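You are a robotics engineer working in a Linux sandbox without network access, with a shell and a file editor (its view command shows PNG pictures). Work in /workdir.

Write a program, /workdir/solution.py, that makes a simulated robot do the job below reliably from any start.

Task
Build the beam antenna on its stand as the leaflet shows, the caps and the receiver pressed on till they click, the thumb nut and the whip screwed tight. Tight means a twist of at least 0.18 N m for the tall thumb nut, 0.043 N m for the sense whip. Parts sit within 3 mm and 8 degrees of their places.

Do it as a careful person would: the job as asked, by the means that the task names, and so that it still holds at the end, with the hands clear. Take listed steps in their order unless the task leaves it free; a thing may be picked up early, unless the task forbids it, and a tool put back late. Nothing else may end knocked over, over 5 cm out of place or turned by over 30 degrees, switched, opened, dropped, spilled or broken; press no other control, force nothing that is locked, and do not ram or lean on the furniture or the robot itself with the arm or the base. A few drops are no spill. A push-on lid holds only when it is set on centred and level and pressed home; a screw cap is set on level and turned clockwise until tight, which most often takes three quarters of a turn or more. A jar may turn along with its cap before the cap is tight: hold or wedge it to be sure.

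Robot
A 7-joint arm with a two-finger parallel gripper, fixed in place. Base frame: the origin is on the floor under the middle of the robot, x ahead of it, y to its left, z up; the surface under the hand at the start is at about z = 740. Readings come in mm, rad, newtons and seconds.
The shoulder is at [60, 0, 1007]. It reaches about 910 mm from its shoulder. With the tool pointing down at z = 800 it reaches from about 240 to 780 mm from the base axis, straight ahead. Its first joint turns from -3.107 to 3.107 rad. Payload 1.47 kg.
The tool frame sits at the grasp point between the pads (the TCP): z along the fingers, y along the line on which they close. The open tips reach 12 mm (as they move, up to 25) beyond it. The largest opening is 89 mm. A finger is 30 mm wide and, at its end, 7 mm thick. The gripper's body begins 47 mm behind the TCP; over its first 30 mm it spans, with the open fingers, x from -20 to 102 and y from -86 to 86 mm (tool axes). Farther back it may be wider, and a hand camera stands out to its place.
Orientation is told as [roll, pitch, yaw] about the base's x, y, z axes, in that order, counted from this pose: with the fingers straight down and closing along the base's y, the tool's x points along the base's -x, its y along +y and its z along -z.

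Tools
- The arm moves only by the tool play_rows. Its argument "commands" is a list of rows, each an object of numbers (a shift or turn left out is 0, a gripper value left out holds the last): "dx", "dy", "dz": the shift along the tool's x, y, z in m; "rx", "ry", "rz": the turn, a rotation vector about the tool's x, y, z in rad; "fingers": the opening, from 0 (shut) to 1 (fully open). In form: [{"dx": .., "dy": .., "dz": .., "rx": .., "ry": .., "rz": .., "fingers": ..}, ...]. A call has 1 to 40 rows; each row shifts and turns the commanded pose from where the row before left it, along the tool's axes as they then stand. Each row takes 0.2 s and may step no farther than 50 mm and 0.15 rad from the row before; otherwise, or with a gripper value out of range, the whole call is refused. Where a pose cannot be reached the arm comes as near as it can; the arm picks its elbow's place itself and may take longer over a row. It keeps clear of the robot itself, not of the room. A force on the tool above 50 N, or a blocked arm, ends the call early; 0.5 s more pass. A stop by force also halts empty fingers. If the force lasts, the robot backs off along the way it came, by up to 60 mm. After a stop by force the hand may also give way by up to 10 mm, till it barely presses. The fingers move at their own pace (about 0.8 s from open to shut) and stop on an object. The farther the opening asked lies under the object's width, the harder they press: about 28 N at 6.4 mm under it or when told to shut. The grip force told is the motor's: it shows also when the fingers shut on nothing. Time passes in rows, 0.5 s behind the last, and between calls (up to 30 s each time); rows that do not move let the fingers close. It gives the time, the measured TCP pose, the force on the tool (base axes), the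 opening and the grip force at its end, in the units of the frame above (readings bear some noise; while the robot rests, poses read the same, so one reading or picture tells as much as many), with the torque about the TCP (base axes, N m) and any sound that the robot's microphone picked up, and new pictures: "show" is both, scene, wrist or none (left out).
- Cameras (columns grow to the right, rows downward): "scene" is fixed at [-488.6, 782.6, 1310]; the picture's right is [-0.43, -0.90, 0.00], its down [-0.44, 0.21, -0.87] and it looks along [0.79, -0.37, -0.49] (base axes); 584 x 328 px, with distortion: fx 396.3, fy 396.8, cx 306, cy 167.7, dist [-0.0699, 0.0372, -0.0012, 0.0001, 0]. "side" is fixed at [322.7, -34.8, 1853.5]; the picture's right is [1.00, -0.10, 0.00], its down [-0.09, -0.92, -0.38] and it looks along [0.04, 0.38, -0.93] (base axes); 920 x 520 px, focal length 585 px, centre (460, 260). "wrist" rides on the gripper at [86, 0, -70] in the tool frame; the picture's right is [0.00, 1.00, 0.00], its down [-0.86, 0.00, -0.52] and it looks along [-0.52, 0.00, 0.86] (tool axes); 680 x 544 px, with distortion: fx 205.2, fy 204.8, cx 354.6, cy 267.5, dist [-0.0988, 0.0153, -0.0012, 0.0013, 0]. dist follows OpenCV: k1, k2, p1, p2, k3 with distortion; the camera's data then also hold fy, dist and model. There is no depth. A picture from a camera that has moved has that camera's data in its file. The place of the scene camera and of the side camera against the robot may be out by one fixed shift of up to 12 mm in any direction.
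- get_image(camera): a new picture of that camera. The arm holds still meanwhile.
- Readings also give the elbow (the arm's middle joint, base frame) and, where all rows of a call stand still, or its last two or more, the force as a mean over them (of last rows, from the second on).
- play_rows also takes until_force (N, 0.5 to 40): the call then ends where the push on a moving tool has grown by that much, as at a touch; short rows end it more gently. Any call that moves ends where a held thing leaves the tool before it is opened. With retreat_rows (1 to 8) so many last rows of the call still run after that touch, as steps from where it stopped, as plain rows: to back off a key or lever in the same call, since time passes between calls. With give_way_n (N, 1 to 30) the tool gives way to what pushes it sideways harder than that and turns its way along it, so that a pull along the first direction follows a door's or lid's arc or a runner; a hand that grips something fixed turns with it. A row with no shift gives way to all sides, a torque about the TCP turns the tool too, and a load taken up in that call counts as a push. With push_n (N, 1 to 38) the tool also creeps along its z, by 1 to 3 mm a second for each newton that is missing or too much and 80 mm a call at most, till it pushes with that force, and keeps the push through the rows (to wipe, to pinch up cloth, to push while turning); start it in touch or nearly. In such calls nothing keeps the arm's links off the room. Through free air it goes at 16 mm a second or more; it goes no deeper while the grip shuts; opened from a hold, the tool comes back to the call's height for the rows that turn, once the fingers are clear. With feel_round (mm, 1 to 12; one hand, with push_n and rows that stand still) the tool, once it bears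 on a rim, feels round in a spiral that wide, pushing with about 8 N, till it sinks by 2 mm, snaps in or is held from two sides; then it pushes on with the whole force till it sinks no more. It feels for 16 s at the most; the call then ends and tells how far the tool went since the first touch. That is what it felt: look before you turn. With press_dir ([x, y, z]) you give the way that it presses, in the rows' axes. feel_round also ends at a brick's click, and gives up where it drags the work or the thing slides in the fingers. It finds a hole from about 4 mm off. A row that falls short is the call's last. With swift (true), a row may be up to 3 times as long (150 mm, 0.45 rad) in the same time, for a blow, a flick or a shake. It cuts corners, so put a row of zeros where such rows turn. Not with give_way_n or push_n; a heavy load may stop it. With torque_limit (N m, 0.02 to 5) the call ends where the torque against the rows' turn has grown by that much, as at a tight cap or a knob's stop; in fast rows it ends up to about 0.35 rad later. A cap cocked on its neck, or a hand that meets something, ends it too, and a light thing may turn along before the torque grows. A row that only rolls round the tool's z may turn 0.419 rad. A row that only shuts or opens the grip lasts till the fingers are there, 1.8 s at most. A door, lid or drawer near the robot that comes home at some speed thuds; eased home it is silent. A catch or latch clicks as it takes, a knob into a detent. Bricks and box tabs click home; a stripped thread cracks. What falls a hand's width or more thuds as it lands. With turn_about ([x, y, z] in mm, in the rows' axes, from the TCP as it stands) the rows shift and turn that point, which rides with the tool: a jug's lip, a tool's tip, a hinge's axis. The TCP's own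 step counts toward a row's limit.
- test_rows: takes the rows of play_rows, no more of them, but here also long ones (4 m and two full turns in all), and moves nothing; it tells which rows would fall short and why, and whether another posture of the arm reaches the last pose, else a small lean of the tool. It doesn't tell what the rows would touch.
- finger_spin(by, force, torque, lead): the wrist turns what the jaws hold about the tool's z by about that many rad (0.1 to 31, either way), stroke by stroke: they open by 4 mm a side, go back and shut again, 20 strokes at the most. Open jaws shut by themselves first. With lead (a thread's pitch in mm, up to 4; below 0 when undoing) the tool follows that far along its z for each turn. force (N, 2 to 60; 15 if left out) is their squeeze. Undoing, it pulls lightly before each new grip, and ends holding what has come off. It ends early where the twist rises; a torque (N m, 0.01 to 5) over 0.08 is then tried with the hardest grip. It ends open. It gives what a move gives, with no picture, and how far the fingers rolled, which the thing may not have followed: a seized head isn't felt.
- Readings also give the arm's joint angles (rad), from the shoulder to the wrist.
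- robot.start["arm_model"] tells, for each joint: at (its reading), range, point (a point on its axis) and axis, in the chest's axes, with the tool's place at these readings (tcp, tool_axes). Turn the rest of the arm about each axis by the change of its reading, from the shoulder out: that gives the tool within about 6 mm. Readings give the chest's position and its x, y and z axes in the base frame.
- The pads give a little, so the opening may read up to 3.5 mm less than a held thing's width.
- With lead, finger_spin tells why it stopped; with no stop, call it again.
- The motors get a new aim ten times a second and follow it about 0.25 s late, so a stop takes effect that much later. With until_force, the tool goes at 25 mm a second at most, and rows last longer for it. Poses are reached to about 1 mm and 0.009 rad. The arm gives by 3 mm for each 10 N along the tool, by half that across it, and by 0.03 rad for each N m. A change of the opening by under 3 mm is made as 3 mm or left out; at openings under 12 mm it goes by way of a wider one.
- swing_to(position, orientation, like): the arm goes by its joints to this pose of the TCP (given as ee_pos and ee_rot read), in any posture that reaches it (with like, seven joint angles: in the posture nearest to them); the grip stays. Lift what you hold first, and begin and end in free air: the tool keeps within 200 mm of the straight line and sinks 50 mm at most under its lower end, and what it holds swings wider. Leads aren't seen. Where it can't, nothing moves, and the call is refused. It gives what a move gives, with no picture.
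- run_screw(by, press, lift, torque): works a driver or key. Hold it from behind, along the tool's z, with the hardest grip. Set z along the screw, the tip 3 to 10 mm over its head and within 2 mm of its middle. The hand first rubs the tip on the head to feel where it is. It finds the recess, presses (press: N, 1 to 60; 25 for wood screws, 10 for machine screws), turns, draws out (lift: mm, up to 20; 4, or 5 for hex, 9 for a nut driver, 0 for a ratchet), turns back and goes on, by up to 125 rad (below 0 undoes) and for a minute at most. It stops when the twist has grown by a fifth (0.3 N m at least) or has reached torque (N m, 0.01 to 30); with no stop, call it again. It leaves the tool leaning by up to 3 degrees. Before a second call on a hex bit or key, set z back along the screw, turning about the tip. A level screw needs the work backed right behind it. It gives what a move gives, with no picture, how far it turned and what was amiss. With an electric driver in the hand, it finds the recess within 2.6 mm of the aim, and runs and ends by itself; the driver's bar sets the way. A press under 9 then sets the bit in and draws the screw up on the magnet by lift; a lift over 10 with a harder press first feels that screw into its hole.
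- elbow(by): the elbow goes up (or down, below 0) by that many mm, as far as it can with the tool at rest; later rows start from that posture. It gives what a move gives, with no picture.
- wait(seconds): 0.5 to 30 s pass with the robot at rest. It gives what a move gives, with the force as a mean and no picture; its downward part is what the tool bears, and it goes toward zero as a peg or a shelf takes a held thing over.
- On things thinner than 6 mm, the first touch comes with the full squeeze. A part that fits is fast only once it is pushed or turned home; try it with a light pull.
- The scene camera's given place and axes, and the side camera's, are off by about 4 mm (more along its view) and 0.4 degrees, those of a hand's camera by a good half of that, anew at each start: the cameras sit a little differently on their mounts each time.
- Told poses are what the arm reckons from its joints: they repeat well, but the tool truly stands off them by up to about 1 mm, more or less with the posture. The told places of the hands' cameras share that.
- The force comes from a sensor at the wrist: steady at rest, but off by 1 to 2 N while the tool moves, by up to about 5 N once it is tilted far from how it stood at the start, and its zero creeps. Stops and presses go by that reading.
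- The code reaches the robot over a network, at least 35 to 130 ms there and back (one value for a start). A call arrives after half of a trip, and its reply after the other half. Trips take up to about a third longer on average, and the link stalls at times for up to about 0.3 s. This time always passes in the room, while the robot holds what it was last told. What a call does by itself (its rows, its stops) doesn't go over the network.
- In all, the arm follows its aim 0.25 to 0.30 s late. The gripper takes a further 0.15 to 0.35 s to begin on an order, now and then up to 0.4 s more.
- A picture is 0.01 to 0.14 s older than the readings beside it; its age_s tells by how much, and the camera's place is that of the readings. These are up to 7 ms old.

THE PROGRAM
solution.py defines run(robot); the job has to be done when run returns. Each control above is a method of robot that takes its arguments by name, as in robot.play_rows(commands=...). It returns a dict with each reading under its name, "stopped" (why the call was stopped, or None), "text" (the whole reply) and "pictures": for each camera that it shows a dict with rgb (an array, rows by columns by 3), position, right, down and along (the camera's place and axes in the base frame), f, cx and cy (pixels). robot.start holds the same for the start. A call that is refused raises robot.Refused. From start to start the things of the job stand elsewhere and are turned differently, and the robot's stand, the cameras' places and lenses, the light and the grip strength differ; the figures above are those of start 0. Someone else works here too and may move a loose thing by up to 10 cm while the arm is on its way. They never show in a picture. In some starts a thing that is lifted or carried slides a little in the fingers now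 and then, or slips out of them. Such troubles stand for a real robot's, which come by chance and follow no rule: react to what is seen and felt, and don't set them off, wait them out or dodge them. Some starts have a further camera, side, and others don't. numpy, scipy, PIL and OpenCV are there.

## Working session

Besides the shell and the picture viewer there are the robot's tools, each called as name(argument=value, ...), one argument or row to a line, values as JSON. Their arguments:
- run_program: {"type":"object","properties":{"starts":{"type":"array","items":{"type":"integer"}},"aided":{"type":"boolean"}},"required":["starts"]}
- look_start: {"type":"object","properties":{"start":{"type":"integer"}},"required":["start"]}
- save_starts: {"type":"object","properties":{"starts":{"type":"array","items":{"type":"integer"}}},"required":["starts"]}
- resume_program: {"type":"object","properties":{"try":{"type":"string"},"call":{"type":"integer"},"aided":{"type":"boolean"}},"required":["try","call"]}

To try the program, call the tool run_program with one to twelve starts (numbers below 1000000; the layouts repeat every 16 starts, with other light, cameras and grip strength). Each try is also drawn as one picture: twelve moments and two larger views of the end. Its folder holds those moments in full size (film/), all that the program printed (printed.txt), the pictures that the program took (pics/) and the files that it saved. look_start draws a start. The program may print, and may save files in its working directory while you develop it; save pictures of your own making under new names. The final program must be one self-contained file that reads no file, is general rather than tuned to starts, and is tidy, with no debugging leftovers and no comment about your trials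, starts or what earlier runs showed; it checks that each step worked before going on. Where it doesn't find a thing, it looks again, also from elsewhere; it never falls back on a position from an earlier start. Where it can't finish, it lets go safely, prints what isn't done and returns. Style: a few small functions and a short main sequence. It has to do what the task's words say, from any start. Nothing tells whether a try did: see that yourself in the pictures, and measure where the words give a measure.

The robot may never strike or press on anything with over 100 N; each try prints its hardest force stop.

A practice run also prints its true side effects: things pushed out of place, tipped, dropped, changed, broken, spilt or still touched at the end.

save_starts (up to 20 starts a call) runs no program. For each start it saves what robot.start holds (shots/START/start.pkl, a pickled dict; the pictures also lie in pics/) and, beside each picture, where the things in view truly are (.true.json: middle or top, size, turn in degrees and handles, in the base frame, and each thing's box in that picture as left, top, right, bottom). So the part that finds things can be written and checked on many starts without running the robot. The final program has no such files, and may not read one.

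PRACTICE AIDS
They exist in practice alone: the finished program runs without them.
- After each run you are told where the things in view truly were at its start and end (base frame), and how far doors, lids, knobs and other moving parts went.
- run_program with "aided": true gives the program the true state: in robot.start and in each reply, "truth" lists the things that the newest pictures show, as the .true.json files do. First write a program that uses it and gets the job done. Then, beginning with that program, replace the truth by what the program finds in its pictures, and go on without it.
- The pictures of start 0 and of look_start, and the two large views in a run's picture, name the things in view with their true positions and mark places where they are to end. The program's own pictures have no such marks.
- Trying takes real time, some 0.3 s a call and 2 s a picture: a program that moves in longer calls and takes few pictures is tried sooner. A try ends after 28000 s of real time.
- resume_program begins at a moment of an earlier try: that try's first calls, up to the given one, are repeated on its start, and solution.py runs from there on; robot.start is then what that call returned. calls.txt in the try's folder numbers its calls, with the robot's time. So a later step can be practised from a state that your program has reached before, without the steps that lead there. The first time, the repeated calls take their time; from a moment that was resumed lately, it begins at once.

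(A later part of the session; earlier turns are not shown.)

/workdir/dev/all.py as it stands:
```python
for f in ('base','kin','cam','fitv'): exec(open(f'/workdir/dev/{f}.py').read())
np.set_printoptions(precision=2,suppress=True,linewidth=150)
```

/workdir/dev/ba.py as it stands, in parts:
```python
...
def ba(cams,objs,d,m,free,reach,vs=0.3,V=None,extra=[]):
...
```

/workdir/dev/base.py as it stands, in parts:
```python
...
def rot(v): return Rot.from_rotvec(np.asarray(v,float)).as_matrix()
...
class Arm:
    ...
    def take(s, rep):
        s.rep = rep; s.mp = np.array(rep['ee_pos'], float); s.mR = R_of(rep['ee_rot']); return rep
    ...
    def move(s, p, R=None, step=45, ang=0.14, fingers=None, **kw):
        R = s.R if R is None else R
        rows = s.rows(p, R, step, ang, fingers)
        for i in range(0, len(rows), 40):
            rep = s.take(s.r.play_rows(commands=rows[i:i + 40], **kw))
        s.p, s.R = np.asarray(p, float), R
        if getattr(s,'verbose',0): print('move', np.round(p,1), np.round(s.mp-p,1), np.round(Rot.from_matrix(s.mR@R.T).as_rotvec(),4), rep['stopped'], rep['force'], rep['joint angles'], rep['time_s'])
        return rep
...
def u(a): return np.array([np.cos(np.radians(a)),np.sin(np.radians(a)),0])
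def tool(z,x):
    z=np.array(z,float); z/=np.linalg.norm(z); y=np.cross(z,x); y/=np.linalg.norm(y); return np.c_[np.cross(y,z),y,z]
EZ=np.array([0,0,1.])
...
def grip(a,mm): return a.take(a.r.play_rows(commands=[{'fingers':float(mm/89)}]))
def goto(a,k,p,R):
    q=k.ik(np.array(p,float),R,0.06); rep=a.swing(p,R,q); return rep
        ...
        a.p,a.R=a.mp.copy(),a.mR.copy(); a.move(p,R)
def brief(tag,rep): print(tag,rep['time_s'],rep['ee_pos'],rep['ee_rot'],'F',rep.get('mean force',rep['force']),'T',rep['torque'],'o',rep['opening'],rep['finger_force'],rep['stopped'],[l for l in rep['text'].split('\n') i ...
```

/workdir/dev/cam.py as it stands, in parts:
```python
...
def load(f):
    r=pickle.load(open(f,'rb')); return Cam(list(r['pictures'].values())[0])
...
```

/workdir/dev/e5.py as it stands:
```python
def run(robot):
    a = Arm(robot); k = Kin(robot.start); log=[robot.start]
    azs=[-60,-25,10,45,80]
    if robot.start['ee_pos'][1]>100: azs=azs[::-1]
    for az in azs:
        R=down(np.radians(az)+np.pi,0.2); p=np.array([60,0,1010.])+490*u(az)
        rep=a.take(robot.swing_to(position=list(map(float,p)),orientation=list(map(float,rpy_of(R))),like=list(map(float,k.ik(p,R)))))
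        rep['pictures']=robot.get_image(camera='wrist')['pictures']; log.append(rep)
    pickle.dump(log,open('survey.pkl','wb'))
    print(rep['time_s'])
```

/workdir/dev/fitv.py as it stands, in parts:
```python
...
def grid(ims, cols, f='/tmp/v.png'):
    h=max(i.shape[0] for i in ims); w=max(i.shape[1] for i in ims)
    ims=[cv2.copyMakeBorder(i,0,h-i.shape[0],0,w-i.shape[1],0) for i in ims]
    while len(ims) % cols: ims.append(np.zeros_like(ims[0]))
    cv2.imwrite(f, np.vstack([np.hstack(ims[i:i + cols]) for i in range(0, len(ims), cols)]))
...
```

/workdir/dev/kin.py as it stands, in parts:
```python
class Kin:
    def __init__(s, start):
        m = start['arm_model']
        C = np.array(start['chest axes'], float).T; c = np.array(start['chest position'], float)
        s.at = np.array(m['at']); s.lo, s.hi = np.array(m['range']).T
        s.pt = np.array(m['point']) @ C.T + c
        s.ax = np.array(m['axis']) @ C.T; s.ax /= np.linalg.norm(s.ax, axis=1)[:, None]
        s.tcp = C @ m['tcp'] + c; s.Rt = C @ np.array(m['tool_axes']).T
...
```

View /tmp/v.png

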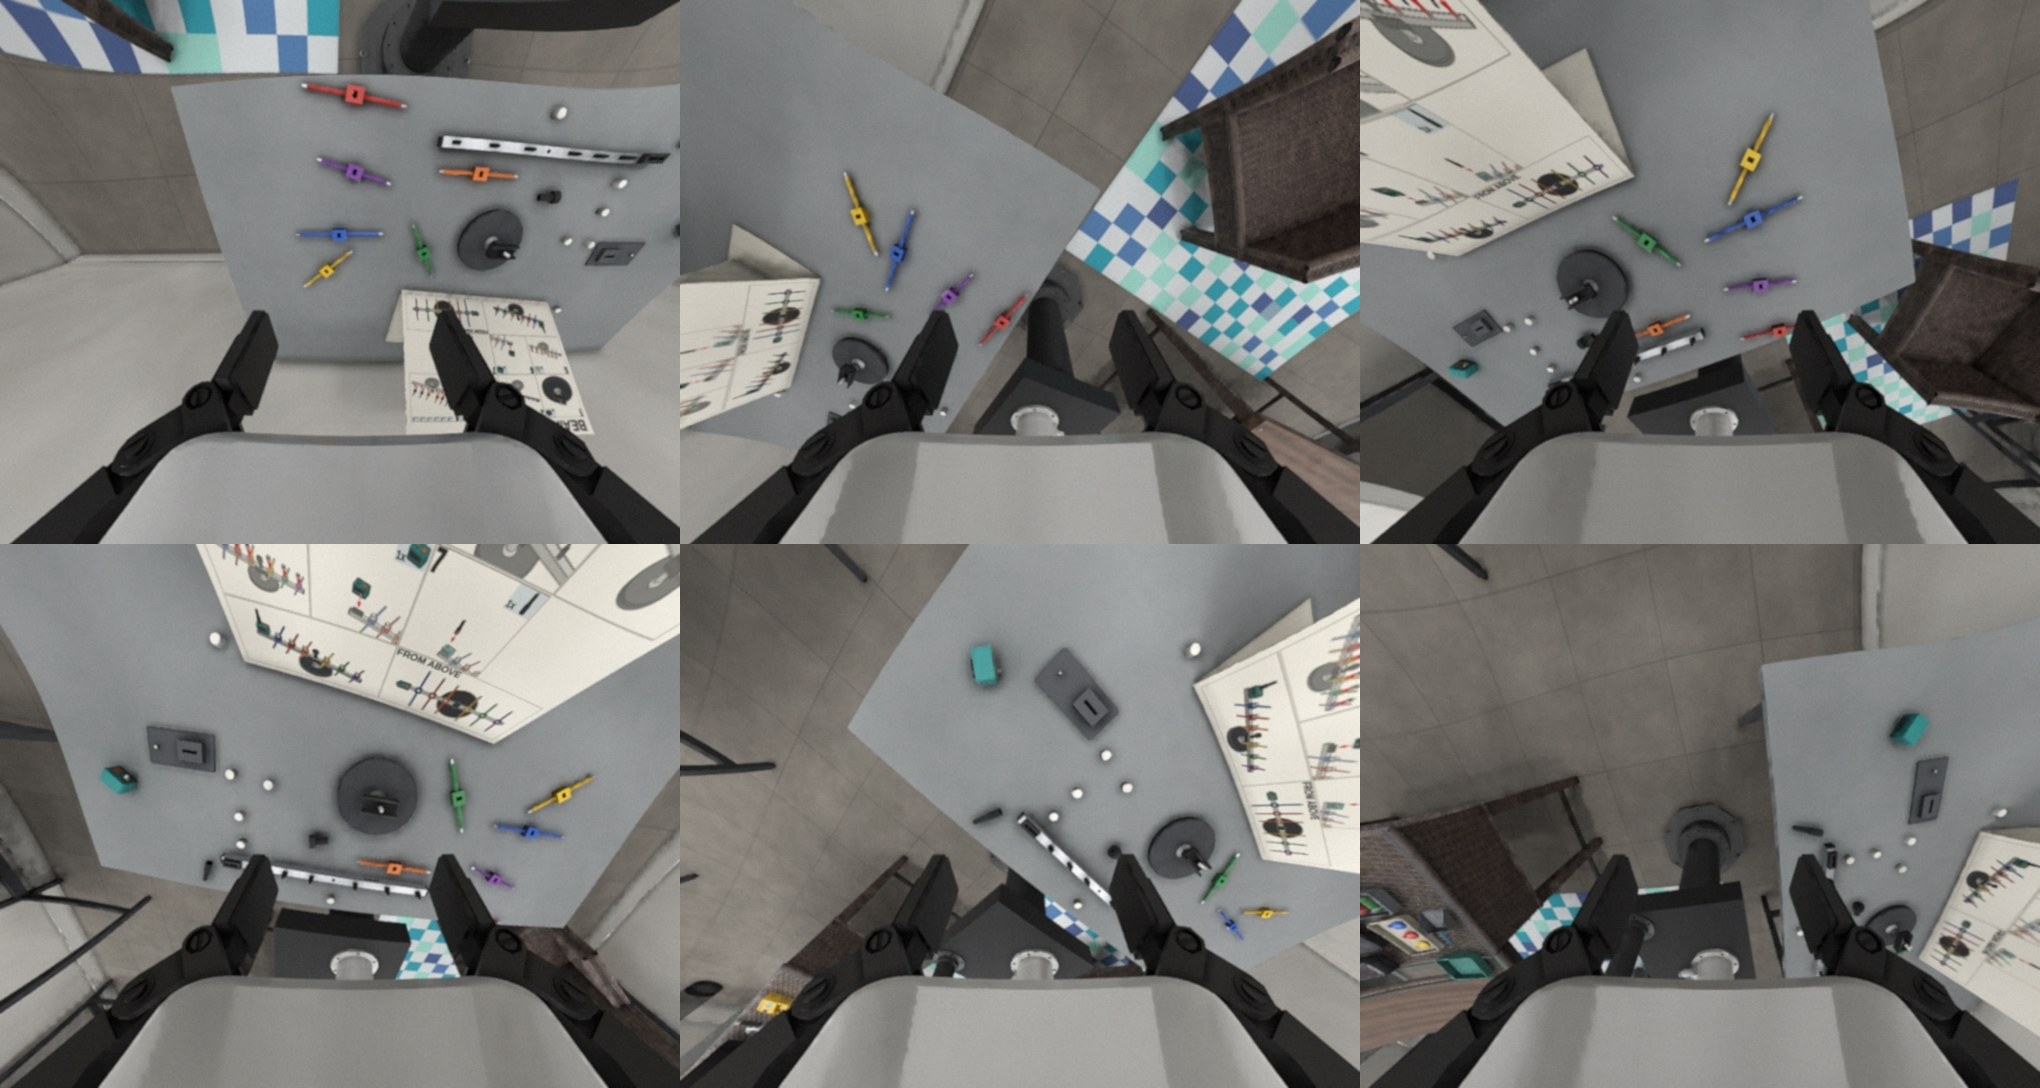

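run_program(
  starts=[8,9,10,11,12,13,14,15],
)

```text
start 8: the program ran to its end; ended at 12 s after 10 calls; force stops 0; side effects: none; picture: runs/009_start8/film.png
truly, at the start (base frame, mm): antenna boom middle [417.0, 116.0, 759.0], turned -92.0 degrees; blue antenna element middle [638.0, -279.0, 747.0], turned -87.0 degrees; red antenna element middle [535.0, -29.0, 747.0], turned -88.0 degrees; orange antenna element middle [816.0, -124.0, 747.0], turned 98.0 degrees; yellow antenna element middle [378.0, -223.0, 747.0], turned -16.0 degrees; green antenna element middle [535.0, -140.0, 747.0], turned 164.0 degrees; purple antenna element middle [323.0, 38.0, 747.0], turned -38.0 degrees; tall thumb nut middle [574.0, 346.0, 751.0], turned -82.0 degrees; push cap middle [536.0, 619.0, 747.0], turned 146.0 degrees; push cap middle [388.0, 590.0, 747.0], turned -175.0 degrees; push cap middle [488.0, 357.0, 747.0], turned -75.0 degrees; push cap middle [454.0, 573.0, 747.0], turned 167.0 degrees; push cap middle [434.0, 407.0, 747.0], turned -147.0 degrees; push cap middle [731.0, 552.0, 747.0], turned -115.0 degrees; signal receiver middle [551.0, 269.0, 756.0], turned -105.0 degrees; sense whip middle [370.0, 534.0, 747.0], turned -4.0 degrees
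truly, at the end (base frame, mm): antenna boom middle [417.0, 116.0, 759.0], turned -92.0 degrees; blue antenna element middle [638.0, -279.0, 747.0], turned -87.0 degrees; red antenna element middle [535.0, -29.0, 747.0], turned -88.0 degrees; orange antenna element middle [816.0, -124.0, 747.0], turned 98.0 degrees; yellow antenna element middle [378.0, -223.0, 747.0], turned -16.0 degrees; green antenna element middle [535.0, -140.0, 747.0], turned 164.0 degrees; purple antenna element middle [323.0, 38.0, 747.0], turned -38.0 degrees; tall thumb nut middle [574.0, 346.0, 751.0], turned -82.0 degrees; push cap middle [536.0, 619.0, 747.0], turned 146.0 degrees; push cap middle [388.0, 590.0, 747.0], turned -175.0 degrees; push cap middle [488.0, 357.0, 747.0], turned -75.0 degrees; push cap middle [454.0, 573.0, 747.0], turned 167.0 degrees; push cap middle [434.0, 407.0, 747.0], turned -147.0 degrees; push cap middle [731.0, 552.0, 747.0], turned -115.0 degrees; signal receiver middle [551.0, 269.0, 756.0], turned -105.0 degrees; sense whip middle [370.0, 534.0, 747.0], turned -4.0 degrees
11.8

start 9: the program ran to its end; ended at 12 s after 10 calls; force stops 0; side effects: none; picture: runs/009_start9/film.png
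truly, at the start (base frame, mm): antenna boom middle [303.0, 205.0, 759.0], turned 145.0 degrees; blue antenna element middle [716.0, 45.0, 747.0], turned 53.0 degrees; red antenna element middle [549.0, -65.0, 747.0], turned 45.0 degrees; orange antenna element middle [831.0, 171.0, 747.0], turned -174.0 degrees; yellow antenna element middle [683.0, 3.0, 747.0], turned 47.0 degrees; green antenna element middle [649.0, 253.0, 747.0], turned -10.0 degrees; purple antenna element middle [626.0, -56.0, 747.0], turned 45.0 degrees; tall thumb nut middle [143.0, 487.0, 751.0], turned 163.0 degrees; push cap middle [60.0, 542.0, 747.0], turned 130.0 degrees; push cap middle [114.0, 415.0, 747.0], turned 114.0 degrees; push cap middle [45.0, 621.0, 747.0], turned 29.0 degrees; push cap middle [398.0, 410.0, 747.0], turned 31.0 degrees; push cap middle [326.0, 353.0, 747.0], turned 153.0 degrees; push cap middle [357.0, 594.0, 747.0], turned 37.0 degrees; signal receiver middle [45.0, 476.0, 756.0], turned 173.0 degrees; sense whip middle [213.0, 420.0, 747.0], turned 89.0 degrees
truly, at the end (base frame, mm): antenna boom middle [303.0, 205.0, 759.0], turned 145.0 degrees; blue antenna element middle [716.0, 45.0, 747.0], turned 53.0 degrees; red antenna element middle [549.0, -65.0, 747.0], turned 45.0 degrees; orange antenna element middle [831.0, 171.0, 747.0], turned -174.0 degrees; yellow antenna element middle [683.0, 3.0, 747.0], turned 47.0 degrees; green antenna element middle [649.0, 253.0, 747.0], turned -10.0 degrees; purple antenna element middle [626.0, -56.0, 747.0], turned 45.0 degrees; tall thumb nut middle [143.0, 487.0, 751.0], turned 163.0 degrees; push cap middle [60.0, 542.0, 747.0], turned 130.0 degrees; push cap middle [114.0, 415.0, 747.0],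 turned 114.0 degrees; push cap middle [45.0, 621.0, 747.0], turned 29.0 degrees; push cap middle [398.0, 410.0, 747.0], turned 31.0 degrees; push cap middle [326.0, 353.0, 747.0], turned 153.0 degrees; push cap middle [357.0, 594.0, 747.0], turned 37.0 degrees; signal receiver middle [45.0, 476.0, 756.0], turned 173.0 degrees; sense whip middle [213.0, 420.0, 747.0], turned 89.0 degrees
11.4

start 10: the program ran to its end; ended at 12 s after 10 calls; force stops 0; side effects: none; picture: runs/009_start10/film.png
truly, at the start (base frame, mm): antenna boom middle [362.0, 195.0, 759.0], turned 100.0 degrees; blue antenna element middle [582.0, 18.0, 747.0], turned 76.0 degrees; red antenna element middle [464.0, 110.0, 747.0], turned 179.0 degrees; orange antenna element middle [761.0, -121.0, 747.0], turned 51.0 degrees; yellow antenna element middle [505.0, -185.0, 747.0], turned 15.0 degrees; green antenna element middle [610.0, -106.0, 747.0], turned 4.0 degrees; purple antenna element middle [419.0, -135.0, 747.0], turned 9.0 degrees; tall thumb nut middle [487.0, 606.0, 751.0], turned -99.0 degrees; push cap middle [598.0, 367.0, 747.0], turned 91.0 degrees; push cap middle [349.0, 633.0, 747.0], turned -57.0 degrees; push cap middle [361.0, 545.0, 747.0], turned 27.0 degrees; push cap middle [465.0, 293.0, 747.0], turned -17.0 degrees; push cap middle [583.0, 448.0, 747.0], turned 89.0 degrees; push cap middle [698.0, 361.0, 747.0], turned 131.0 degrees; signal receiver middle [648.0, 396.0, 756.0], turned 91.0 degrees; sense whip middle [566.0, 307.0, 747.0], turned -76.0 degrees
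truly, at the end (base frame, mm): antenna boom middle [362.0, 195.0, 759.0], turned 100.0 degrees; blue antenna element middle [582.0, 18.0, 747.0], turned 76.0 degrees; red antenna element middle [464.0, 110.0, 747.0], turned 179.0 degrees; orange antenna element middle [761.0, -121.0, 747.0], turned 51.0 degrees; yellow antenna element middle [505.0, -185.0, 747.0], turned 15.0 degrees; green antenna element middle [610.0, -106.0, 747.0], turned 4.0 degrees; purple antenna element middle [419.0, -135.0, 747.0], turned 9.0 degrees; tall thumb nut middle [487.0, 606.0, 751.0], turned -99.0 degrees; push cap middle [598.0, 367.0, 747.0], turned 91.0 degrees; push cap middle [349.0, 633.0, 747.0], turned -57.0 degrees; push cap middle [361.0, 545.0, 747.0], turned 27.0 degrees; push cap middle [465.0, 293.0, 747.0], turned -17.0 degrees; push cap middle [583.0, 448.0, 747.0], turned 89.0 degrees; push cap middle [698.0, 361.0, 747.0], turned 131.0 degrees; signal receiver middle [648.0, 396.0, 756.0], turned 91.0 degrees; sense whip middle [566.0, 307.0, 747.0], turned -76.0 degrees
11.7

start 11: the program ran to its end; ended at 13 s after 10 calls; force stops 0; side effects: none; picture: runs/009_start11/film.png
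truly, at the start (base frame, mm): antenna boom middle [371.0, 16.0, 759.0], turned -87.0 degrees; blue antenna element middle [547.0, -297.0, 747.0], turned 30.0 degrees; red antenna element middle [303.0, -263.0, 747.0], turned -7.0 degrees; orange antenna element middle [664.0, -346.0, 747.0], turned -11.0 degrees; yellow antenna element middle [436.0, -344.0, 747.0], turned -14.0 degrees; green antenna element middle [473.0, -122.0, 747.0], turned 136.0 degrees; purple antenna element middle [367.0, -298.0, 747.0], turned 0.0 degrees; tall thumb nut middle [296.0, 349.0, 751.0], turned 179.0 degrees; push cap middle [311.0, 175.0, 747.0], turned 41.0 degrees; push cap middle [452.0, 263.0, 747.0], turned 116.0 degrees; push cap middle [529.0, 164.0, 747.0], turned -71.0 degrees; push cap middle [500.0, 567.0, 747.0], turned 20.0 degrees; push cap middle [373.0, 398.0, 747.0], turned -95.0 degrees; push cap middle [423.0, 155.0, 747.0], turned 75.0 degrees; signal receiver middle [639.0, 280.0, 756.0], turned -62.0 degrees; sense whip middle [435.0, 322.0, 747.0], turned 41.0 degrees
truly, at the end (base frame, mm): antenna boom middle [371.0, 16.0, 759.0], turned -87.0 degrees; blue antenna element middle [547.0, -297.0, 747.0], turned 30.0 degrees; red antenna element middle [303.0, -263.0, 747.0], turned -7.0 degrees; orange antenna element middle [664.0, -346.0, 747.0], turned -11.0 degrees; yellow antenna element middle [436.0, -344.0, 747.0], turned -14.0 degrees; green antenna element middle [473.0, -122.0, 747.0], turned 136.0 degrees; purple antenna element middle [367.0, -298.0, 747.0], turned 0.0 degrees; tall thumb nut middle [296.0, 349.0, 751.0], turned 179.0 degrees; push cap middle [311.0, 175.0, 747.0], turned 41.0 degrees; push cap middle [452.0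, 263.0, 747.0], turned 116.0 degrees; push cap middle [529.0, 164.0, 747.0], turned -71.0 degrees; push cap middle [500.0, 567.0, 747.0], turned 20.0 degrees; push cap middle [373.0, 398.0, 747.0], turned -95.0 degrees; push cap middle [423.0, 155.0, 747.0], turned 75.0 degrees; signal receiver middle [639.0, 280.0, 756.0], turned -62.0 degrees; sense whip middle [435.0, 322.0, 747.0], turned 41.0 degrees
12.7

start 12: the program ran to its end; ended at 11 s after 10 calls; force stops 0; side effects: none; picture: runs/009_start12/film.png
truly, at the start (base frame, mm): antenna boom middle [376.0, -86.0, 759.0], turned -91.0 degrees; blue antenna element middle [519.0, -448.0, 747.0], turned -151.0 degrees; red antenna element middle [310.0, -444.0, 747.0], turned -9.0 degrees; orange antenna element middle [605.0, -455.0, 747.0], turned -177.0 degrees; yellow antenna element middle [283.0, -201.0, 747.0], turned -36.0 degrees; green antenna element middle [555.0, -264.0, 747.0], turned -117.0 degrees; purple antenna element middle [397.0, -413.0, 747.0], turned -15.0 degrees; tall thumb nut middle [427.0, 163.0, 751.0], turned -35.0 degrees; push cap middle [433.0, 267.0, 747.0], turned 106.0 degrees; push cap middle [380.0, 211.0, 747.0], turned -70.0 degrees; push cap middle [540.0, 40.0, 747.0], turned 40.0 degrees; push cap middle [364.0, 305.0, 747.0], turned -81.0 degrees; push cap middle [294.0, 241.0, 747.0], turned 122.0 degrees; push cap middle [630.0, -26.0, 747.0], turned 19.0 degrees; signal receiver middle [434.0, 378.0, 756.0], turned 85.0 degrees; sense whip middle [296.0, 158.0, 747.0], turned -37.0 degrees
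truly, at the end (base frame, mm): antenna boom middle [376.0, -86.0, 759.0], turned -91.0 degrees; blue antenna element middle [519.0, -448.0, 747.0], turned -151.0 degrees; red antenna element middle [310.0, -444.0, 747.0], turned -9.0 degrees; orange antenna element middle [605.0, -455.0, 747.0], turned -177.0 degrees; yellow antenna element middle [283.0, -201.0, 747.0], turned -36.0 degrees; green antenna element middle [555.0, -264.0, 747.0], turned -117.0 degrees; purple antenna element middle [397.0, -413.0, 747.0], turned -15.0 degrees; tall thumb nut middle [427.0, 163.0, 751.0], turned -35.0 degrees; push cap middle [433.0, 267.0, 747.0], turned 106.0 degrees; push cap middle [380.0, 211.0, 747.0], turned -70.0 degrees; push cap middle [540.0, 40.0, 747.0], turned 40.0 degrees; push cap middle [364.0, 305.0, 747.0], turned -81.0 degrees; push cap middle [294.0, 241.0, 747.0], turned 122.0 degrees; push cap middle [630.0, -26.0, 747.0], turned 19.0 degrees; signal receiver middle [434.0, 378.0, 756.0], turned 85.0 degrees; sense whip middle [296.0, 158.0, 747.0], turned -37.0 degrees
11.0

start 13: the program ran to its end; ended at 11 s after 10 calls; force stops 0; side effects: none; picture: runs/009_start13/film.png
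truly, at the start (base frame, mm): antenna boom middle [272.0, 109.0, 759.0], turned -94.0 degrees; blue antenna element middle [537.0, -319.0, 747.0], turned 17.0 degrees; red antenna element middle [321.0, -356.0, 747.0], turned 11.0 degrees; orange antenna element middle [802.0, -317.0, 747.0], turned -100.0 degrees; yellow antenna element middle [481.0, -164.0, 747.0], turned -98.0 degrees; green antenna element middle [609.0, -184.0, 747.0], turned 3.0 degrees; purple antenna element middle [457.0, -288.0, 747.0], turned 3.0 degrees; tall thumb nut middle [433.0, 425.0, 751.0], turned -138.0 degrees; push cap middle [382.0, 341.0, 747.0], turned -39.0 degrees; push cap middle [503.0, 158.0, 747.0], turned -81.0 degrees; push cap middle [672.0, 381.0, 747.0], turned 173.0 degrees; push cap middle [459.0, 308.0, 747.0], turned -74.0 degrees; push cap middle [435.0, 358.0, 747.0], turned 102.0 degrees; push cap middle [325.0, 121.0, 747.0], turned 179.0 degrees; signal receiver middle [612.0, 258.0, 756.0], turned -85.0 degrees; sense whip middle [515.0, 221.0, 747.0], turned -91.0 degrees
truly, at the end (base frame, mm): antenna boom middle [272.0, 109.0, 759.0], turned -94.0 degrees; blue antenna element middle [537.0, -319.0, 747.0], turned 17.0 degrees; red antenna element middle [321.0, -356.0, 747.0], turned 11.0 degrees; orange antenna element middle [802.0, -317.0, 747.0], turned -100.0 degrees; yellow antenna element middle [481.0, -164.0, 747.0], turned -98.0 degrees; green antenna element middle [609.0, -184.0, 747.0], turned 3.0 degrees; purple antenna element middle [457.0, -288.0, 747.0], turned 3.0 degrees; tall thumb nut middle [433.0, 425.0, 751.0], turned -138.0 degrees; push cap middle [382.0, 341.0, 747.0], turned -39.0 degrees; push cap middle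 [503.0, 158.0, 747.0], turned -81.0 degrees; push cap middle [672.0, 381.0, 747.0], turned 173.0 degrees; push cap middle [459.0, 308.0, 747.0], turned -74.0 degrees; push cap middle [435.0, 358.0, 747.0], turned 102.0 degrees; push cap middle [325.0, 121.0, 747.0], turned 179.0 degrees; signal receiver middle [612.0, 258.0, 756.0], turned -85.0 degrees; sense whip middle [515.0, 221.0, 747.0], turned -91.0 degrees
10.8

start 14: the program ran to its end; ended at 11 s after 10 calls; force stops 0; side effects: none; picture: runs/009_start14/film.png
truly, at the start (base frame, mm): antenna boom middle [350.0, 19.0, 759.0], turned -91.0 degrees; blue antenna element middle [424.0, -173.0, 747.0], turned 7.0 degrees; red antenna element middle [291.0, -307.0, 747.0], turned -169.0 degrees; orange antenna element middle [631.0, -98.0, 747.0], turned 175.0 degrees; yellow antenna element middle [523.0, -121.0, 747.0], turned 47.0 degrees; green antenna element middle [684.0, -376.0, 747.0], turned -4.0 degrees; purple antenna element middle [457.0, -385.0, 747.0], turned -139.0 degrees; tall thumb nut middle [558.0, 191.0, 751.0], turned 128.0 degrees; push cap middle [654.0, 396.0, 747.0], turned 0.0 degrees; push cap middle [285.0, 181.0, 747.0], turned 45.0 degrees; push cap middle [401.0, 200.0, 747.0], turned 79.0 degrees; push cap middle [380.0, 371.0, 747.0], turned 57.0 degrees; push cap middle [500.0, 288.0, 747.0], turned 8.0 degrees; push cap middle [349.0, 452.0, 747.0], turned 86.0 degrees; signal receiver middle [531.0, 437.0, 760.0], turned 10.0 degrees; sense whip middle [445.0, 387.0, 747.0], turned 107.0 degrees
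truly, at the end (base frame, mm): antenna boom middle [350.0, 19.0, 759.0], turned -91.0 degrees; blue antenna element middle [424.0, -173.0, 747.0], turned 7.0 degrees; red antenna element middle [291.0, -307.0, 747.0], turned -169.0 degrees; orange antenna element middle [631.0, -98.0, 747.0], turned 175.0 degrees; yellow antenna element middle [523.0, -121.0, 747.0], turned 47.0 degrees; green antenna element middle [684.0, -376.0, 747.0], turned -4.0 degrees; purple antenna element middle [457.0, -385.0, 747.0], turned -139.0 degrees; tall thumb nut middle [558.0, 191.0, 751.0], turned 128.0 degrees; push cap middle [654.0, 396.0, 747.0], turned 0.0 degrees; push cap middle [285.0, 181.0, 747.0], turned 45.0 degrees; push cap middle [401.0, 200.0, 747.0], turned 79.0 degrees; push cap middle [380.0, 371.0, 747.0], turned 57.0 degrees; push cap middle [500.0, 288.0, 747.0], turned 8.0 degrees; push cap middle [349.0, 452.0, 747.0], turned 86.0 degrees; signal receiver middle [531.0, 437.0, 760.0], turned 10.0 degrees; sense whip middle [445.0, 387.0, 747.0], turned 107.0 degrees
11.0

start 15: the program ran to its end; ended at 12 s after 10 calls; force stops 0; side effects: none; picture: runs/009_start15/film.png
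truly, at the start (base frame, mm): antenna boom middle [330.0, -183.0, 759.0], turned 90.0 degrees; blue antenna element middle [480.0, -482.0, 747.0], turned -164.0 degrees; red antenna element middle [352.0, -492.0, 747.0], turned 151.0 degrees; orange antenna element middle [646.0, -526.0, 747.0], turned -157.0 degrees; yellow antenna element middle [441.0, -356.0, 747.0], turned -85.0 degrees; green antenna element middle [750.0, -385.0, 747.0], turned -112.0 degrees; purple antenna element middle [561.0, -277.0, 747.0], turned -82.0 degrees; tall thumb nut middle [622.0, -6.0, 751.0], turned -6.0 degrees; push cap middle [391.0, 273.0, 747.0], turned 38.0 degrees; push cap middle [674.0, 302.0, 747.0], turned -67.0 degrees; push cap middle [293.0, 200.0, 747.0], turned 13.0 degrees; push cap middle [470.0, 188.0, 747.0], turned 43.0 degrees; push cap middle [491.0, 89.0, 747.0], turned 46.0 degrees; push cap middle [583.0, 89.0, 747.0], turned -162.0 degrees; signal receiver middle [657.0, 168.0, 756.0], turned 79.0 degrees; sense whip middle [315.0, 82.0, 747.0], turned 66.0 degrees
truly, at the end (base frame, mm): antenna boom middle [330.0, -183.0, 759.0], turned 90.0 degrees; blue antenna element middle [480.0, -482.0, 747.0], turned -164.0 degrees; red antenna element middle [352.0, -492.0, 747.0], turned 151.0 degrees; orange antenna element middle [646.0, -526.0, 747.0], turned -157.0 degrees; yellow antenna element middle [441.0, -356.0, 747.0], turned -85.0 degrees; green antenna element middle [750.0, -385.0, 747.0], turned -112.0 degrees; purple antenna element middle [561.0, -277.0, 747.0], turned -82.0 degrees; tall thumb nut middle [622.0, -6.0, 751.0], turned -6.0 degrees; push cap middle [391.0, 273.0, 747.0], turned 38.0 degrees; push cap middle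 [674.0, 302.0, 747.0], turned -67.0 degrees; push cap middle [293.0, 200.0, 747.0], turned 13.0 degrees; push cap middle [470.0, 188.0, 747.0], turned 43.0 degrees; push cap middle [491.0, 89.0, 747.0], turned 46.0 degrees; push cap middle [583.0, 89.0, 747.0], turned -162.0 degrees; signal receiver middle [657.0, 168.0, 756.0], turned 79.0 degrees; sense whip middle [315.0, 82.0, 747.0], turned 66.0 degrees
11.7
```

```bash
cd /workdir && mkdir -p data && for s in 0 1 2 3 4 5 6 7; do cp runs/008_start$s/survey.pkl data/survey$s.pkl; done; for s in 8 9 10 11 12 13 14 15; do cp runs/009_start$s/survey.pkl data/survey$s.pkl; done; cat > /tmp/sv.py <<'E'
exec(open('/workdir/dev/ba.py').read())
ims=[]
for S in range(16):
    log=pickle.load(open(f'data/survey{S}.pkl','rb'))
    im=log[3]['pictures']['wrist']['rgb'][:,:,::-1].copy()
    print(S,im.shape,{k:v for k,v in log[3]['pictures']['wrist'].items() if k in('f','cx','cy','dist')}, np.round(log[0]['chest position']), np.round(log[0]['arm_model']['point'][1]))
    im=cv2.resize(im[:420],(510,315),interpolation=cv2.INTER_AREA); cv2.putText(im,str(S),(4,20),0,0.7,(0,255,255),2); ims.append(im)
grid(ims,4)
E
python3 /tmp/sv.py
```

```text
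0 (544, 680, 3) {'f': 205.2, 'cx': 354.6, 'cy': 267.5, 'dist': array([-0.1 ,  0.02, -0.  ,  0.  ,  0.  ])} [  -0.    0. 1007.] [60.  0.  0.]
1 (544, 680, 3) {'f': 205.2, 'cx': 354.6, 'cy': 267.5, 'dist': array([-0.1 ,  0.02, -0.  ,  0.  ,  0.  ])} [   0.    0. 1007.] [60.  0.  0.]
2 (544, 680, 3) {'f': 205.2, 'cx': 354.6, 'cy': 267.5, 'dist': array([-0.1 ,  0.02, -0.  ,  0.  ,  0.  ])} [   0.   -0. 1007.] [60.  0.  0.]
3 (544, 680, 3) {'f': 205.2, 'cx': 354.6, 'cy': 267.5, 'dist': array([-0.1 ,  0.02, -0.  ,  0.  ,  0.  ])} [  -0.   -0. 1007.] [60.  0.  0.]
4 (544, 680, 3) {'f': 205.2, 'cx': 354.6, 'cy': 267.5, 'dist': array([-0.1 ,  0.02, -0.  ,  0.  ,  0.  ])} [   0.   -0. 1007.] [60.  0.  0.]
5 (544, 680, 3) {'f': 205.2, 'cx': 354.6, 'cy': 267.5, 'dist': array([-0.1 ,  0.02, -0.  ,  0.  ,  0.  ])} [  -0.   -0. 1007.] [60.  0.  0.]
6 (544, 680, 3) {'f': 205.2, 'cx': 354.6, 'cy': 267.5, 'dist': array([-0.1 ,  0.02, -0.  ,  0.  ,  0.  ])} [   0.   -0. 1007.] [60.  0.  0.]
7 (544, 680, 3) {'f': 205.2, 'cx': 354.6, 'cy': 267.5, 'dist': array([-0.1 ,  0.02, -0.  ,  0.  ,  0.  ])} [   0.    0. 1007.] [60.  0.  0.]
8 (544, 680, 3) {'f': 205.2, 'cx': 354.6, 'cy': 267.5, 'dist': array([-0.1 ,  0.02, -0.  ,  0.  ,  0.  ])} [   0.    0. 1007.] [60.  0.  0.]
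9 (544, 680, 3) {'f': 205.2, 'cx': 354.6, 'cy': 267.5, 'dist': array([-0.1 ,  0.02, -0.  ,  0.  ,  0.  ])} [   0.    0. 1007.] [60.  0.  0.]
10 (544, 680, 3) {'f': 205.2, 'cx': 354.6, 'cy': 267.5, 'dist': array([-0.1 ,  0.02, -0.  ,  0.  ,  0.  ])} [   0.   -0. 1007.] [60.  0.  0.]
11 (544, 680, 3) {'f': 205.2, 'cx': 354.6, 'cy': 267.5, 'dist': array([-0.1 ,  0.02, -0.  ,  0.  ,  0.  ])} [   0.    0. 1007.] [60.  0.  0.]
12 (544, 680, 3) {'f': 205.2, 'cx': 354.6, 'cy': 267.5, 'dist': array([-0.1 ,  0.02, -0.  ,  0.  ,  0.  ])} [   0.   -0. 1007.] [60.  0.  0.]
13 (544, 680, 3) {'f': 205.2, 'cx': 354.6, 'cy': 267.5, 'dist': array([-0.1 ,  0.02, -0.  ,  0.  ,  0.  ])} [   0.   -0. 1007.] [60.  0.  0.]
14 (544, 680, 3) {'f': 205.2, 'cx': 354.6, 'cy': 267.5, 'dist': array([-0.1 ,  0.02, -0.  ,  0.  ,  0.  ])} [  -0.   -0. 1007.] [60.  0.  0.]
15 (544, 680, 3) {'f': 205.2, 'cx': 354.6, 'cy': 267.5, 'dist': array([-0.1 ,  0.02, -0.  ,  0.  ,  0.  ])} [  -0.   -0. 1007.] [60.  0.  0.]
```

View /tmp/v.png

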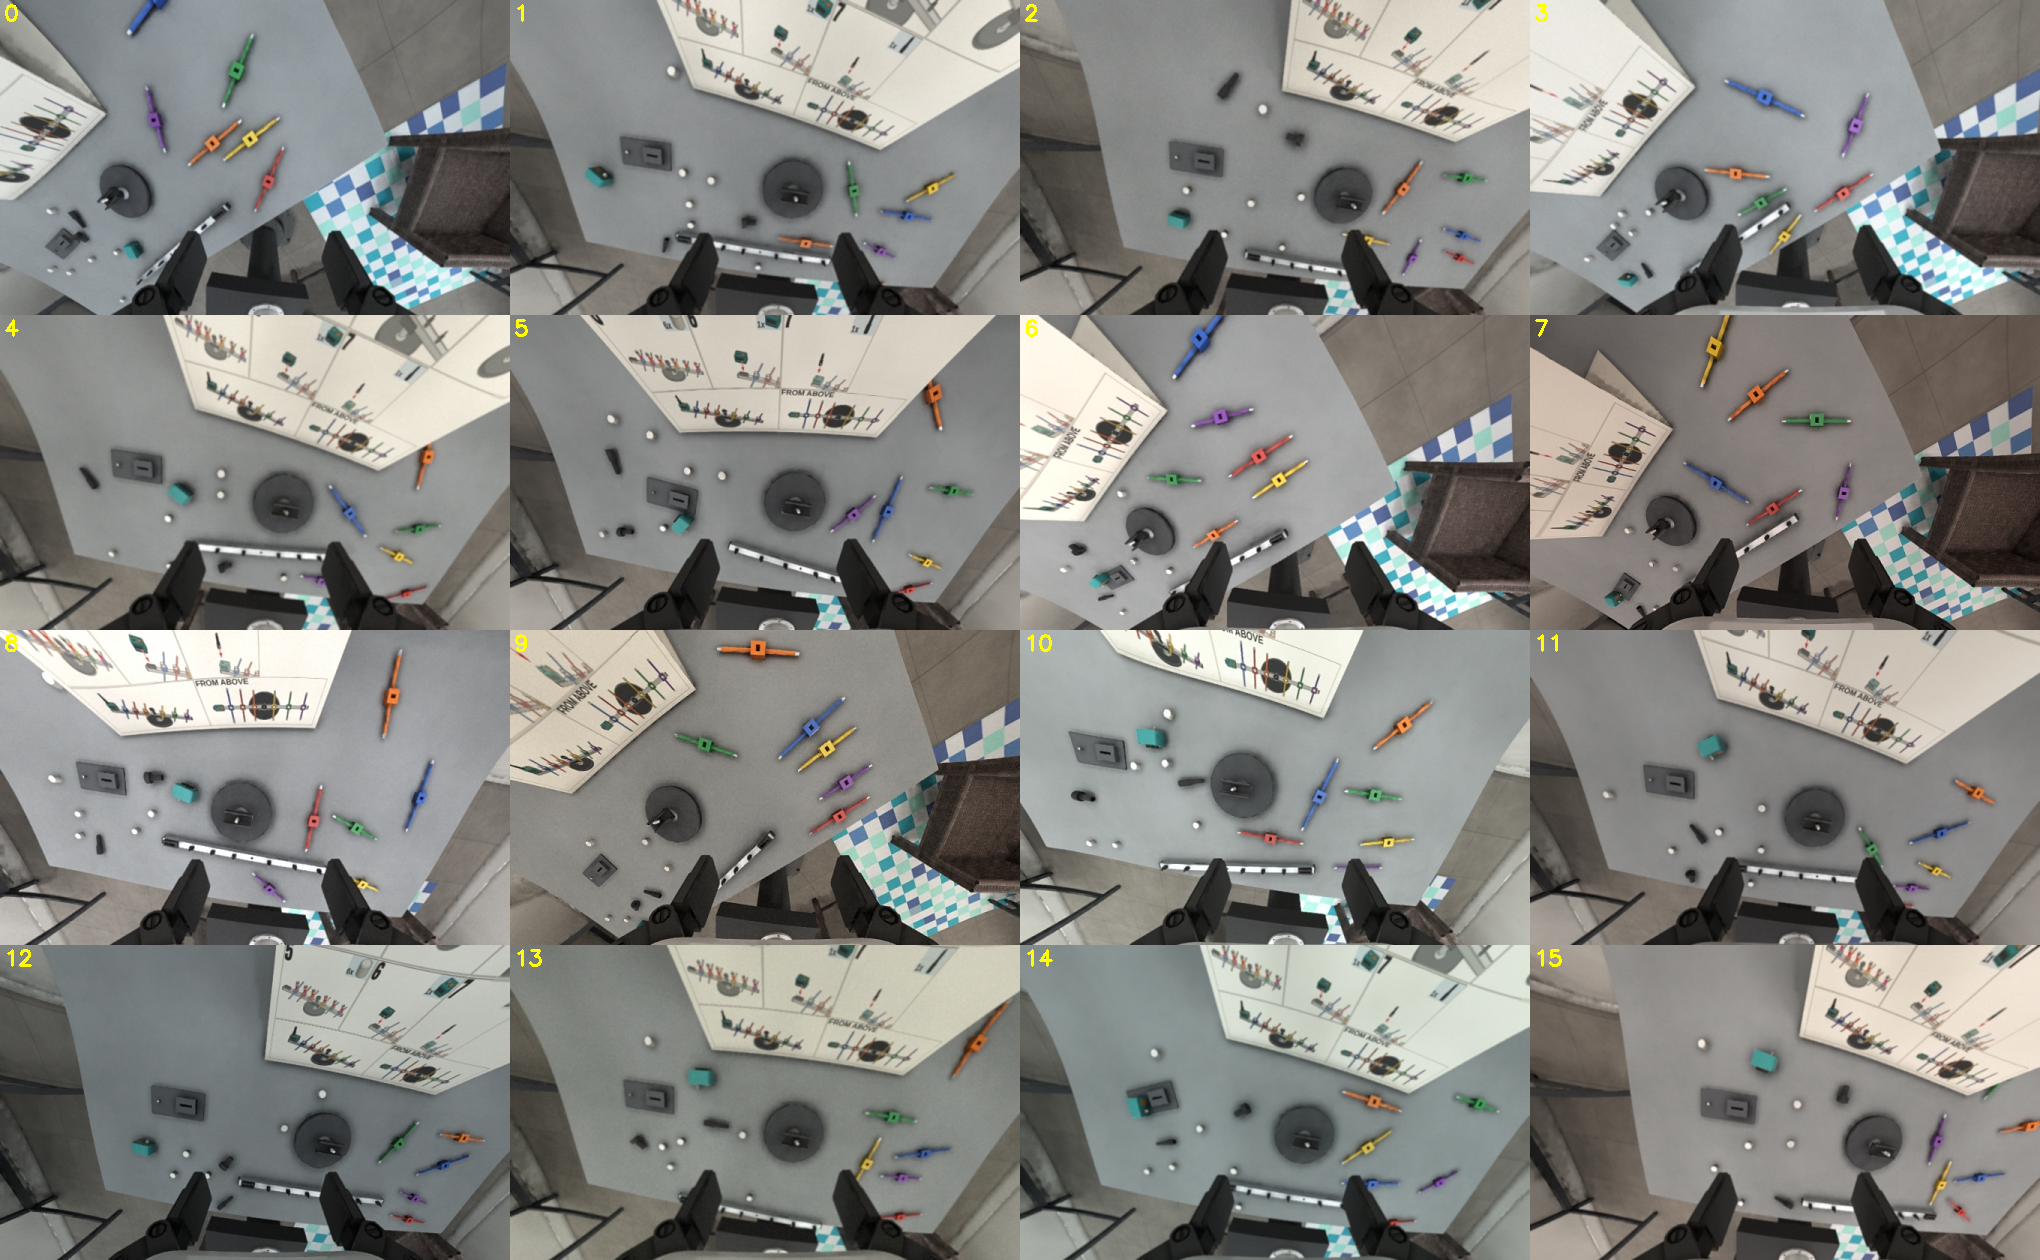

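```bash
cd /workdir && python3 -c "
import json
t=json.load(open('shots/1/pics/000_side.true.json'))
for x in (t if isinstance(t,list) else t['things']): print(x)
import pickle
s=pickle.load(open('shots/1/start.pkl','rb')); print(s['arm_model']); print(s['text'][:1500])
"; cat dev/e4.py dev/e3.py
```

```text
{'name': 'antenna boom', 'centre': [343.0, 107.0, 759.0], 'size': [432.0, 16.0, 38.0], 'yaw': -91.0, 'tilt': 0, 'foot_top_z': [740.0, 778.0], 'box': [373, 228, 581, 370]}
{'name': 'blue antenna element', 'centre': [508.0, -281.0, 747.0], 'size': [22.0, 176.0, 14.0], 'yaw': -180.0, 'tilt': 0, 'foot_top_z': [740.0, 754.0], 'box': [559, 88, 631, 137]}
{'name': 'red antenna element', 'centre': [277.0, -250.0, 747.0], 'size': [22.0, 164.0, 14.0], 'yaw': 170.0, 'tilt': 0, 'foot_top_z': [740.0, 754.0], 'box': [619, 198, 700, 237]}
{'name': 'orange antenna element', 'centre': [388.0, -24.0, 747.0], 'size': [22.0, 154.0, 14.0], 'yaw': -1.0, 'tilt': 0, 'foot_top_z': [740.0, 754.0], 'box': [488, 213, 559, 261]}
{'name': 'yellow antenna element', 'centre': [593.0, -312.0, 747.0], 'size': [22.0, 148.0, 14.0], 'yaw': -140.0, 'tilt': 0, 'foot_top_z': [740.0, 754.0], 'box': [573, 33, 594, 104]}
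{'name': 'green antenna element', 'centre': [549.0, -103.0, 747.0], 'size': [22.0, 142.0, 14.0], 'yaw': -63.0, 'tilt': 0, 'foot_top_z': [740.0, 754.0], 'box': [474, 126, 542, 163]}
{'name': 'purple antenna element', 'centre': [390.0, -250.0, 747.0], 'size': [22.0, 136.0, 14.0], 'yaw': -18.0, 'tilt': 0, 'foot_top_z': [740.0, 754.0], 'box': [587, 157, 657, 180]}
{'name': 'tall thumb nut', 'centre': [423.0, 131.0, 751.0], 'size': [25.0, 25.0, 35.0], 'yaw': -83.0, 'tilt': 78, 'foot_top_z': [735.0, 767.0], 'box': [430, 260, 452, 280]}
{'name': 'push cap', 'centre': [516.0, 228.0, 747.0], 'size': [16.0, 16.0, 15.0], 'yaw': 87.0, 'tilt': 0, 'foot_top_z': [740.0, 755.0], 'box': [364, 253, 374, 263]}
{'name': 'push cap', 'centre': [285.0, 91.0, 747.0], 'size': [16.0, 16.0, 15.0], 'yaw': -78.0, 'tilt': 0, 'foot_top_z': [740.0, 755.0], 'box': [500, 315, 510, 325]}
{'name': 'push cap', 'centre': [390.0, 280.0, 747.0], 'size': [16.0, 16.0, 15.0], 'yaw': -149.0, 'tilt': 0, 'foot_top_z': [740.0, 755.0], 'box': [378, 327, 388, 337]}
{'name': 'push cap', 'centre': [525.0, 296.0, 747.0], 'size': [16.0, 16.0, 15.0], 'yaw': 83.0, 'tilt': 0, 'foot_top_z': [740.0, 755.0], 'box': [329, 270, 340, 280]}
{'name': 'push cap', 'centre': [448.0, 282.0, 747.0], 'size': [16.0, 16.0, 15.0], 'yaw': -142.0, 'tilt': 0, 'foot_top_z': [740.0, 755.0], 'box': [359, 301, 369, 310]}
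{'name': 'push cap', 'centre': [726.0, 323.0, 747.0], 'size': [16.0, 16.0, 15.0], 'yaw': -9.0, 'tilt': 0, 'foot_top_z': [740.0, 755.0], 'box': [258, 189, 269, 200]}
{'name': 'signal receiver', 'centre': [483.0, 519.0, 756.0], 'size': [44.0, 32.0, 42.0], 'yaw': 52.0, 'tilt': 90, 'foot_top_z': [740.0, 772.0], 'box': [221, 354, 253, 379]}
{'name': 'sense whip', 'centre': [303.0, 363.0, 747.0], 'size': [15.0, 15.0, 58.0], 'yaw': 159.0, 'tilt': 95, 'foot_top_z': [737.0, 757.0], 'box': [363, 384, 377, 418]}
{'at': [-0.62919, -0.08517, 0.04224, 1.8422, 0.00332, 1.38474, 2.55237], 'range': [[-3.05433, 3.05433], [-2.02458, 2.05949], [-3.05433, 3.05433], [-0.05236, 3.15905], [-3.05433, 3.05433], [-1.65806, 3.10669], [-3.05433, 3.05433]], 'point': [[60.0, 0.0, 0.0], [60.0, 0.0, 0.0], [39.8, 14.7, 291.9], [83.4, -14.3, 296.4], [375.6, -208.7, 309.1], [375.6, -208.7, 309.1], [438.8, -250.8, 212.1]], 'axis': [[0.0, 0.0, 1.0], [0.5886, 0.8085, 0.0], [-0.0688, 0.0501, 0.9964], [0.554, 0.8325, -0.0036], [0.8177, -0.545, -0.1852], [0.5545, 0.8322, -0.0003], [-0.0003, -0.0001, -1.0]], 'slides': [False, False, False, False, False, False, False], 'tcp': [438.7, -250.8, 62.3], 'tool_axes': [[-1.0, -0.0015, 0.0003], [-0.0015, 1.0, -0.0001], [-0.0003, -0.0001, -1.0]]}
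time_s: 0.0
ee_pos: [438.4, -250.9, 1069.2]
ee_rot: [0.0, 0.0, 0.002]
force: [0.0, 0.0, 0.0]
torque: [0.0, 0.0, 0.0]
opening: 88.7
finger_force: 0.0
joint angles: [-0.63, -0.086, 0.042, 1.843, 0.003, 1.384, 2.552]
elbow: [83.1, -14.0, 1303.0]
chest position: [0.1, 0.1, 1007.1]
chest axes: [[1.0, -0.0004, 0.0], [0.0004, 1.0, 0.0], [0.0, 0.0, 1.0]]
def run(robot):
    a = Arm(robot); k = Kin(robot.start); log=[]
    R=tool(-EZ,u(0)); g=np.array([343-50,90.,800])
    goto(a,k,g+[0,0,50],R); a.move(g,R)
    for d in ([0,0,0],[0.3,0,0],[0.3,0,0],[0.3,0,0],[0.3,0,0],[0.3,0,0],[-0.3,0,0],[-0.3,0,0],[-0.3,0,0],[-0.3,0,0],[0,0.3,0],[0,0.3,0],[0,0.3,0],[0,-0.3,0],[0,-0.3,0],[0,-0.3,0],[0,0,-1],[0,0,-1],[0,0,1],[0,0,1],[10,0,0],[-10,0,0],[-10,0,0],[10,0,0],[0,10,0],[0,-10,0],[0,-10,0],[0,10,0],[0,0,20],[0,0,-20]):
        rep=a.move(a.p+d,R,show='wrist'); rep['cmd']=(a.p.copy(),R); log.append(rep)
    pickle.dump(log,open('log.pkl','wb'))
def brief(tag,rep): print(tag,rep['time_s'],rep['ee_pos'],rep['ee_rot'],'F',rep.get('mean force',rep['force']),'T',rep['torque'],'o',rep['opening'],rep['finger_force'],rep['stopped'],[l for l in rep['text'].split('\n') if ':' not in l or l.split(':')[0] not in ('time_s','ee_pos','ee_rot','force','mean force','torque','opening','finger_force','joint angles','elbow','chest position','chest axes','stopped')and not l.startswith('joints allow')])
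def run(robot):
    a = Arm(robot); print(robot.start.keys())
    R=a.R
    for dz in (2,3,5,10,20,20,30):
        brief('lift',a.move(a.p+[0,0,dz],R,step=10))
    a.shot('held')
    R=tool(-EZ,u(-90)); g=np.array([522.7,39.3,0])-47*u(-90)
    brief('over',a.move(g+[0,0,860],R,step=20)); a.move(g+[0,0,768+75+4],R); a.shot('above')
    for i in range(7):
        brief('down',a.move(a.p-[0,0,1.5],R))
```

```bash
cd /workdir && cat > dev/x.py <<'E'
def truth(a,name,near=None,cam='wrist'):
    rep=a.r.get_image(camera=cam)
    c=[t for t in rep.get('truth',[]) if name in t['name']]
    if near is not None: c.sort(key=lambda t:np.linalg.norm(np.array(t['centre'])[:2]-np.array(near)[:2]))
    print('   truth',name,[(t['centre'],t['yaw'],t['tilt']) for t in c[:1]])
    return c[0] if c else None
def still(a,n=2,**kw): return a.take(a.r.play_rows(commands=[{}]*n,**kw))
def sync(a): a.p,a.R=a.mp.copy(),a.mR.copy()
def rotz(d): return rot([0,0,np.radians(d)])
ST=np.array([522.7,39.3,740.])
E
cat > dev/e6.py <<'E'
def run(robot):
    a = Arm(robot); k = Kin(robot.start)
    R=tool(-EZ,u(-91.1+90)); g=np.array([342.9,90.6,768])-47*u(-91.1)
    R=tool(-EZ,u(-91.1))
    grip(a,40); goto(a,k,g+[0,0,60],R)
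    for i in range(4):
        t=truth(a,'boom'); yaw=t['yaw'] if i else -91.1
        if i: g=np.r_[t['centre'][:2],768]+(16-47)*u(yaw)
        R=tool(-EZ,u(yaw)); a.move(g+[0,0,30],R,fingers=0.45); a.move(g,R); brief('grip',grip(a,0))
        rep=a.move(g+[0,0,95],R,step=20); brief('lift',rep)
        if not rep['stopped']: break
        sync(a); grip(a,40); a.move(g+[0,0,60],R)
    truth(a,'boom')
    R=tool(-EZ,u(-90)); g=ST-47*u(-90)
    a.move(g+[0,0,125],R,step=25); a.move(g+[0,0,28+75+4],R); truth(a,'boom')
    rep=a.move(g+[0,0,28+50-3],R,step=5,until_force=6); brief('down',rep); truth(a,'boom')
    if a.mp[2]>740+28+50+3:
        sync(a); brief('feel',still(a,3,push_n=10,feel_round=5)); truth(a,'boom')
    brief('still',still(a))
    sync(a); grip(a,36); a.move(a.p+[0,0,60]); truth(a,'boom')
E
cat dev/base.py dev/kin.py dev/x.py dev/e6.py > solution.py
```

```text
(no output)
```

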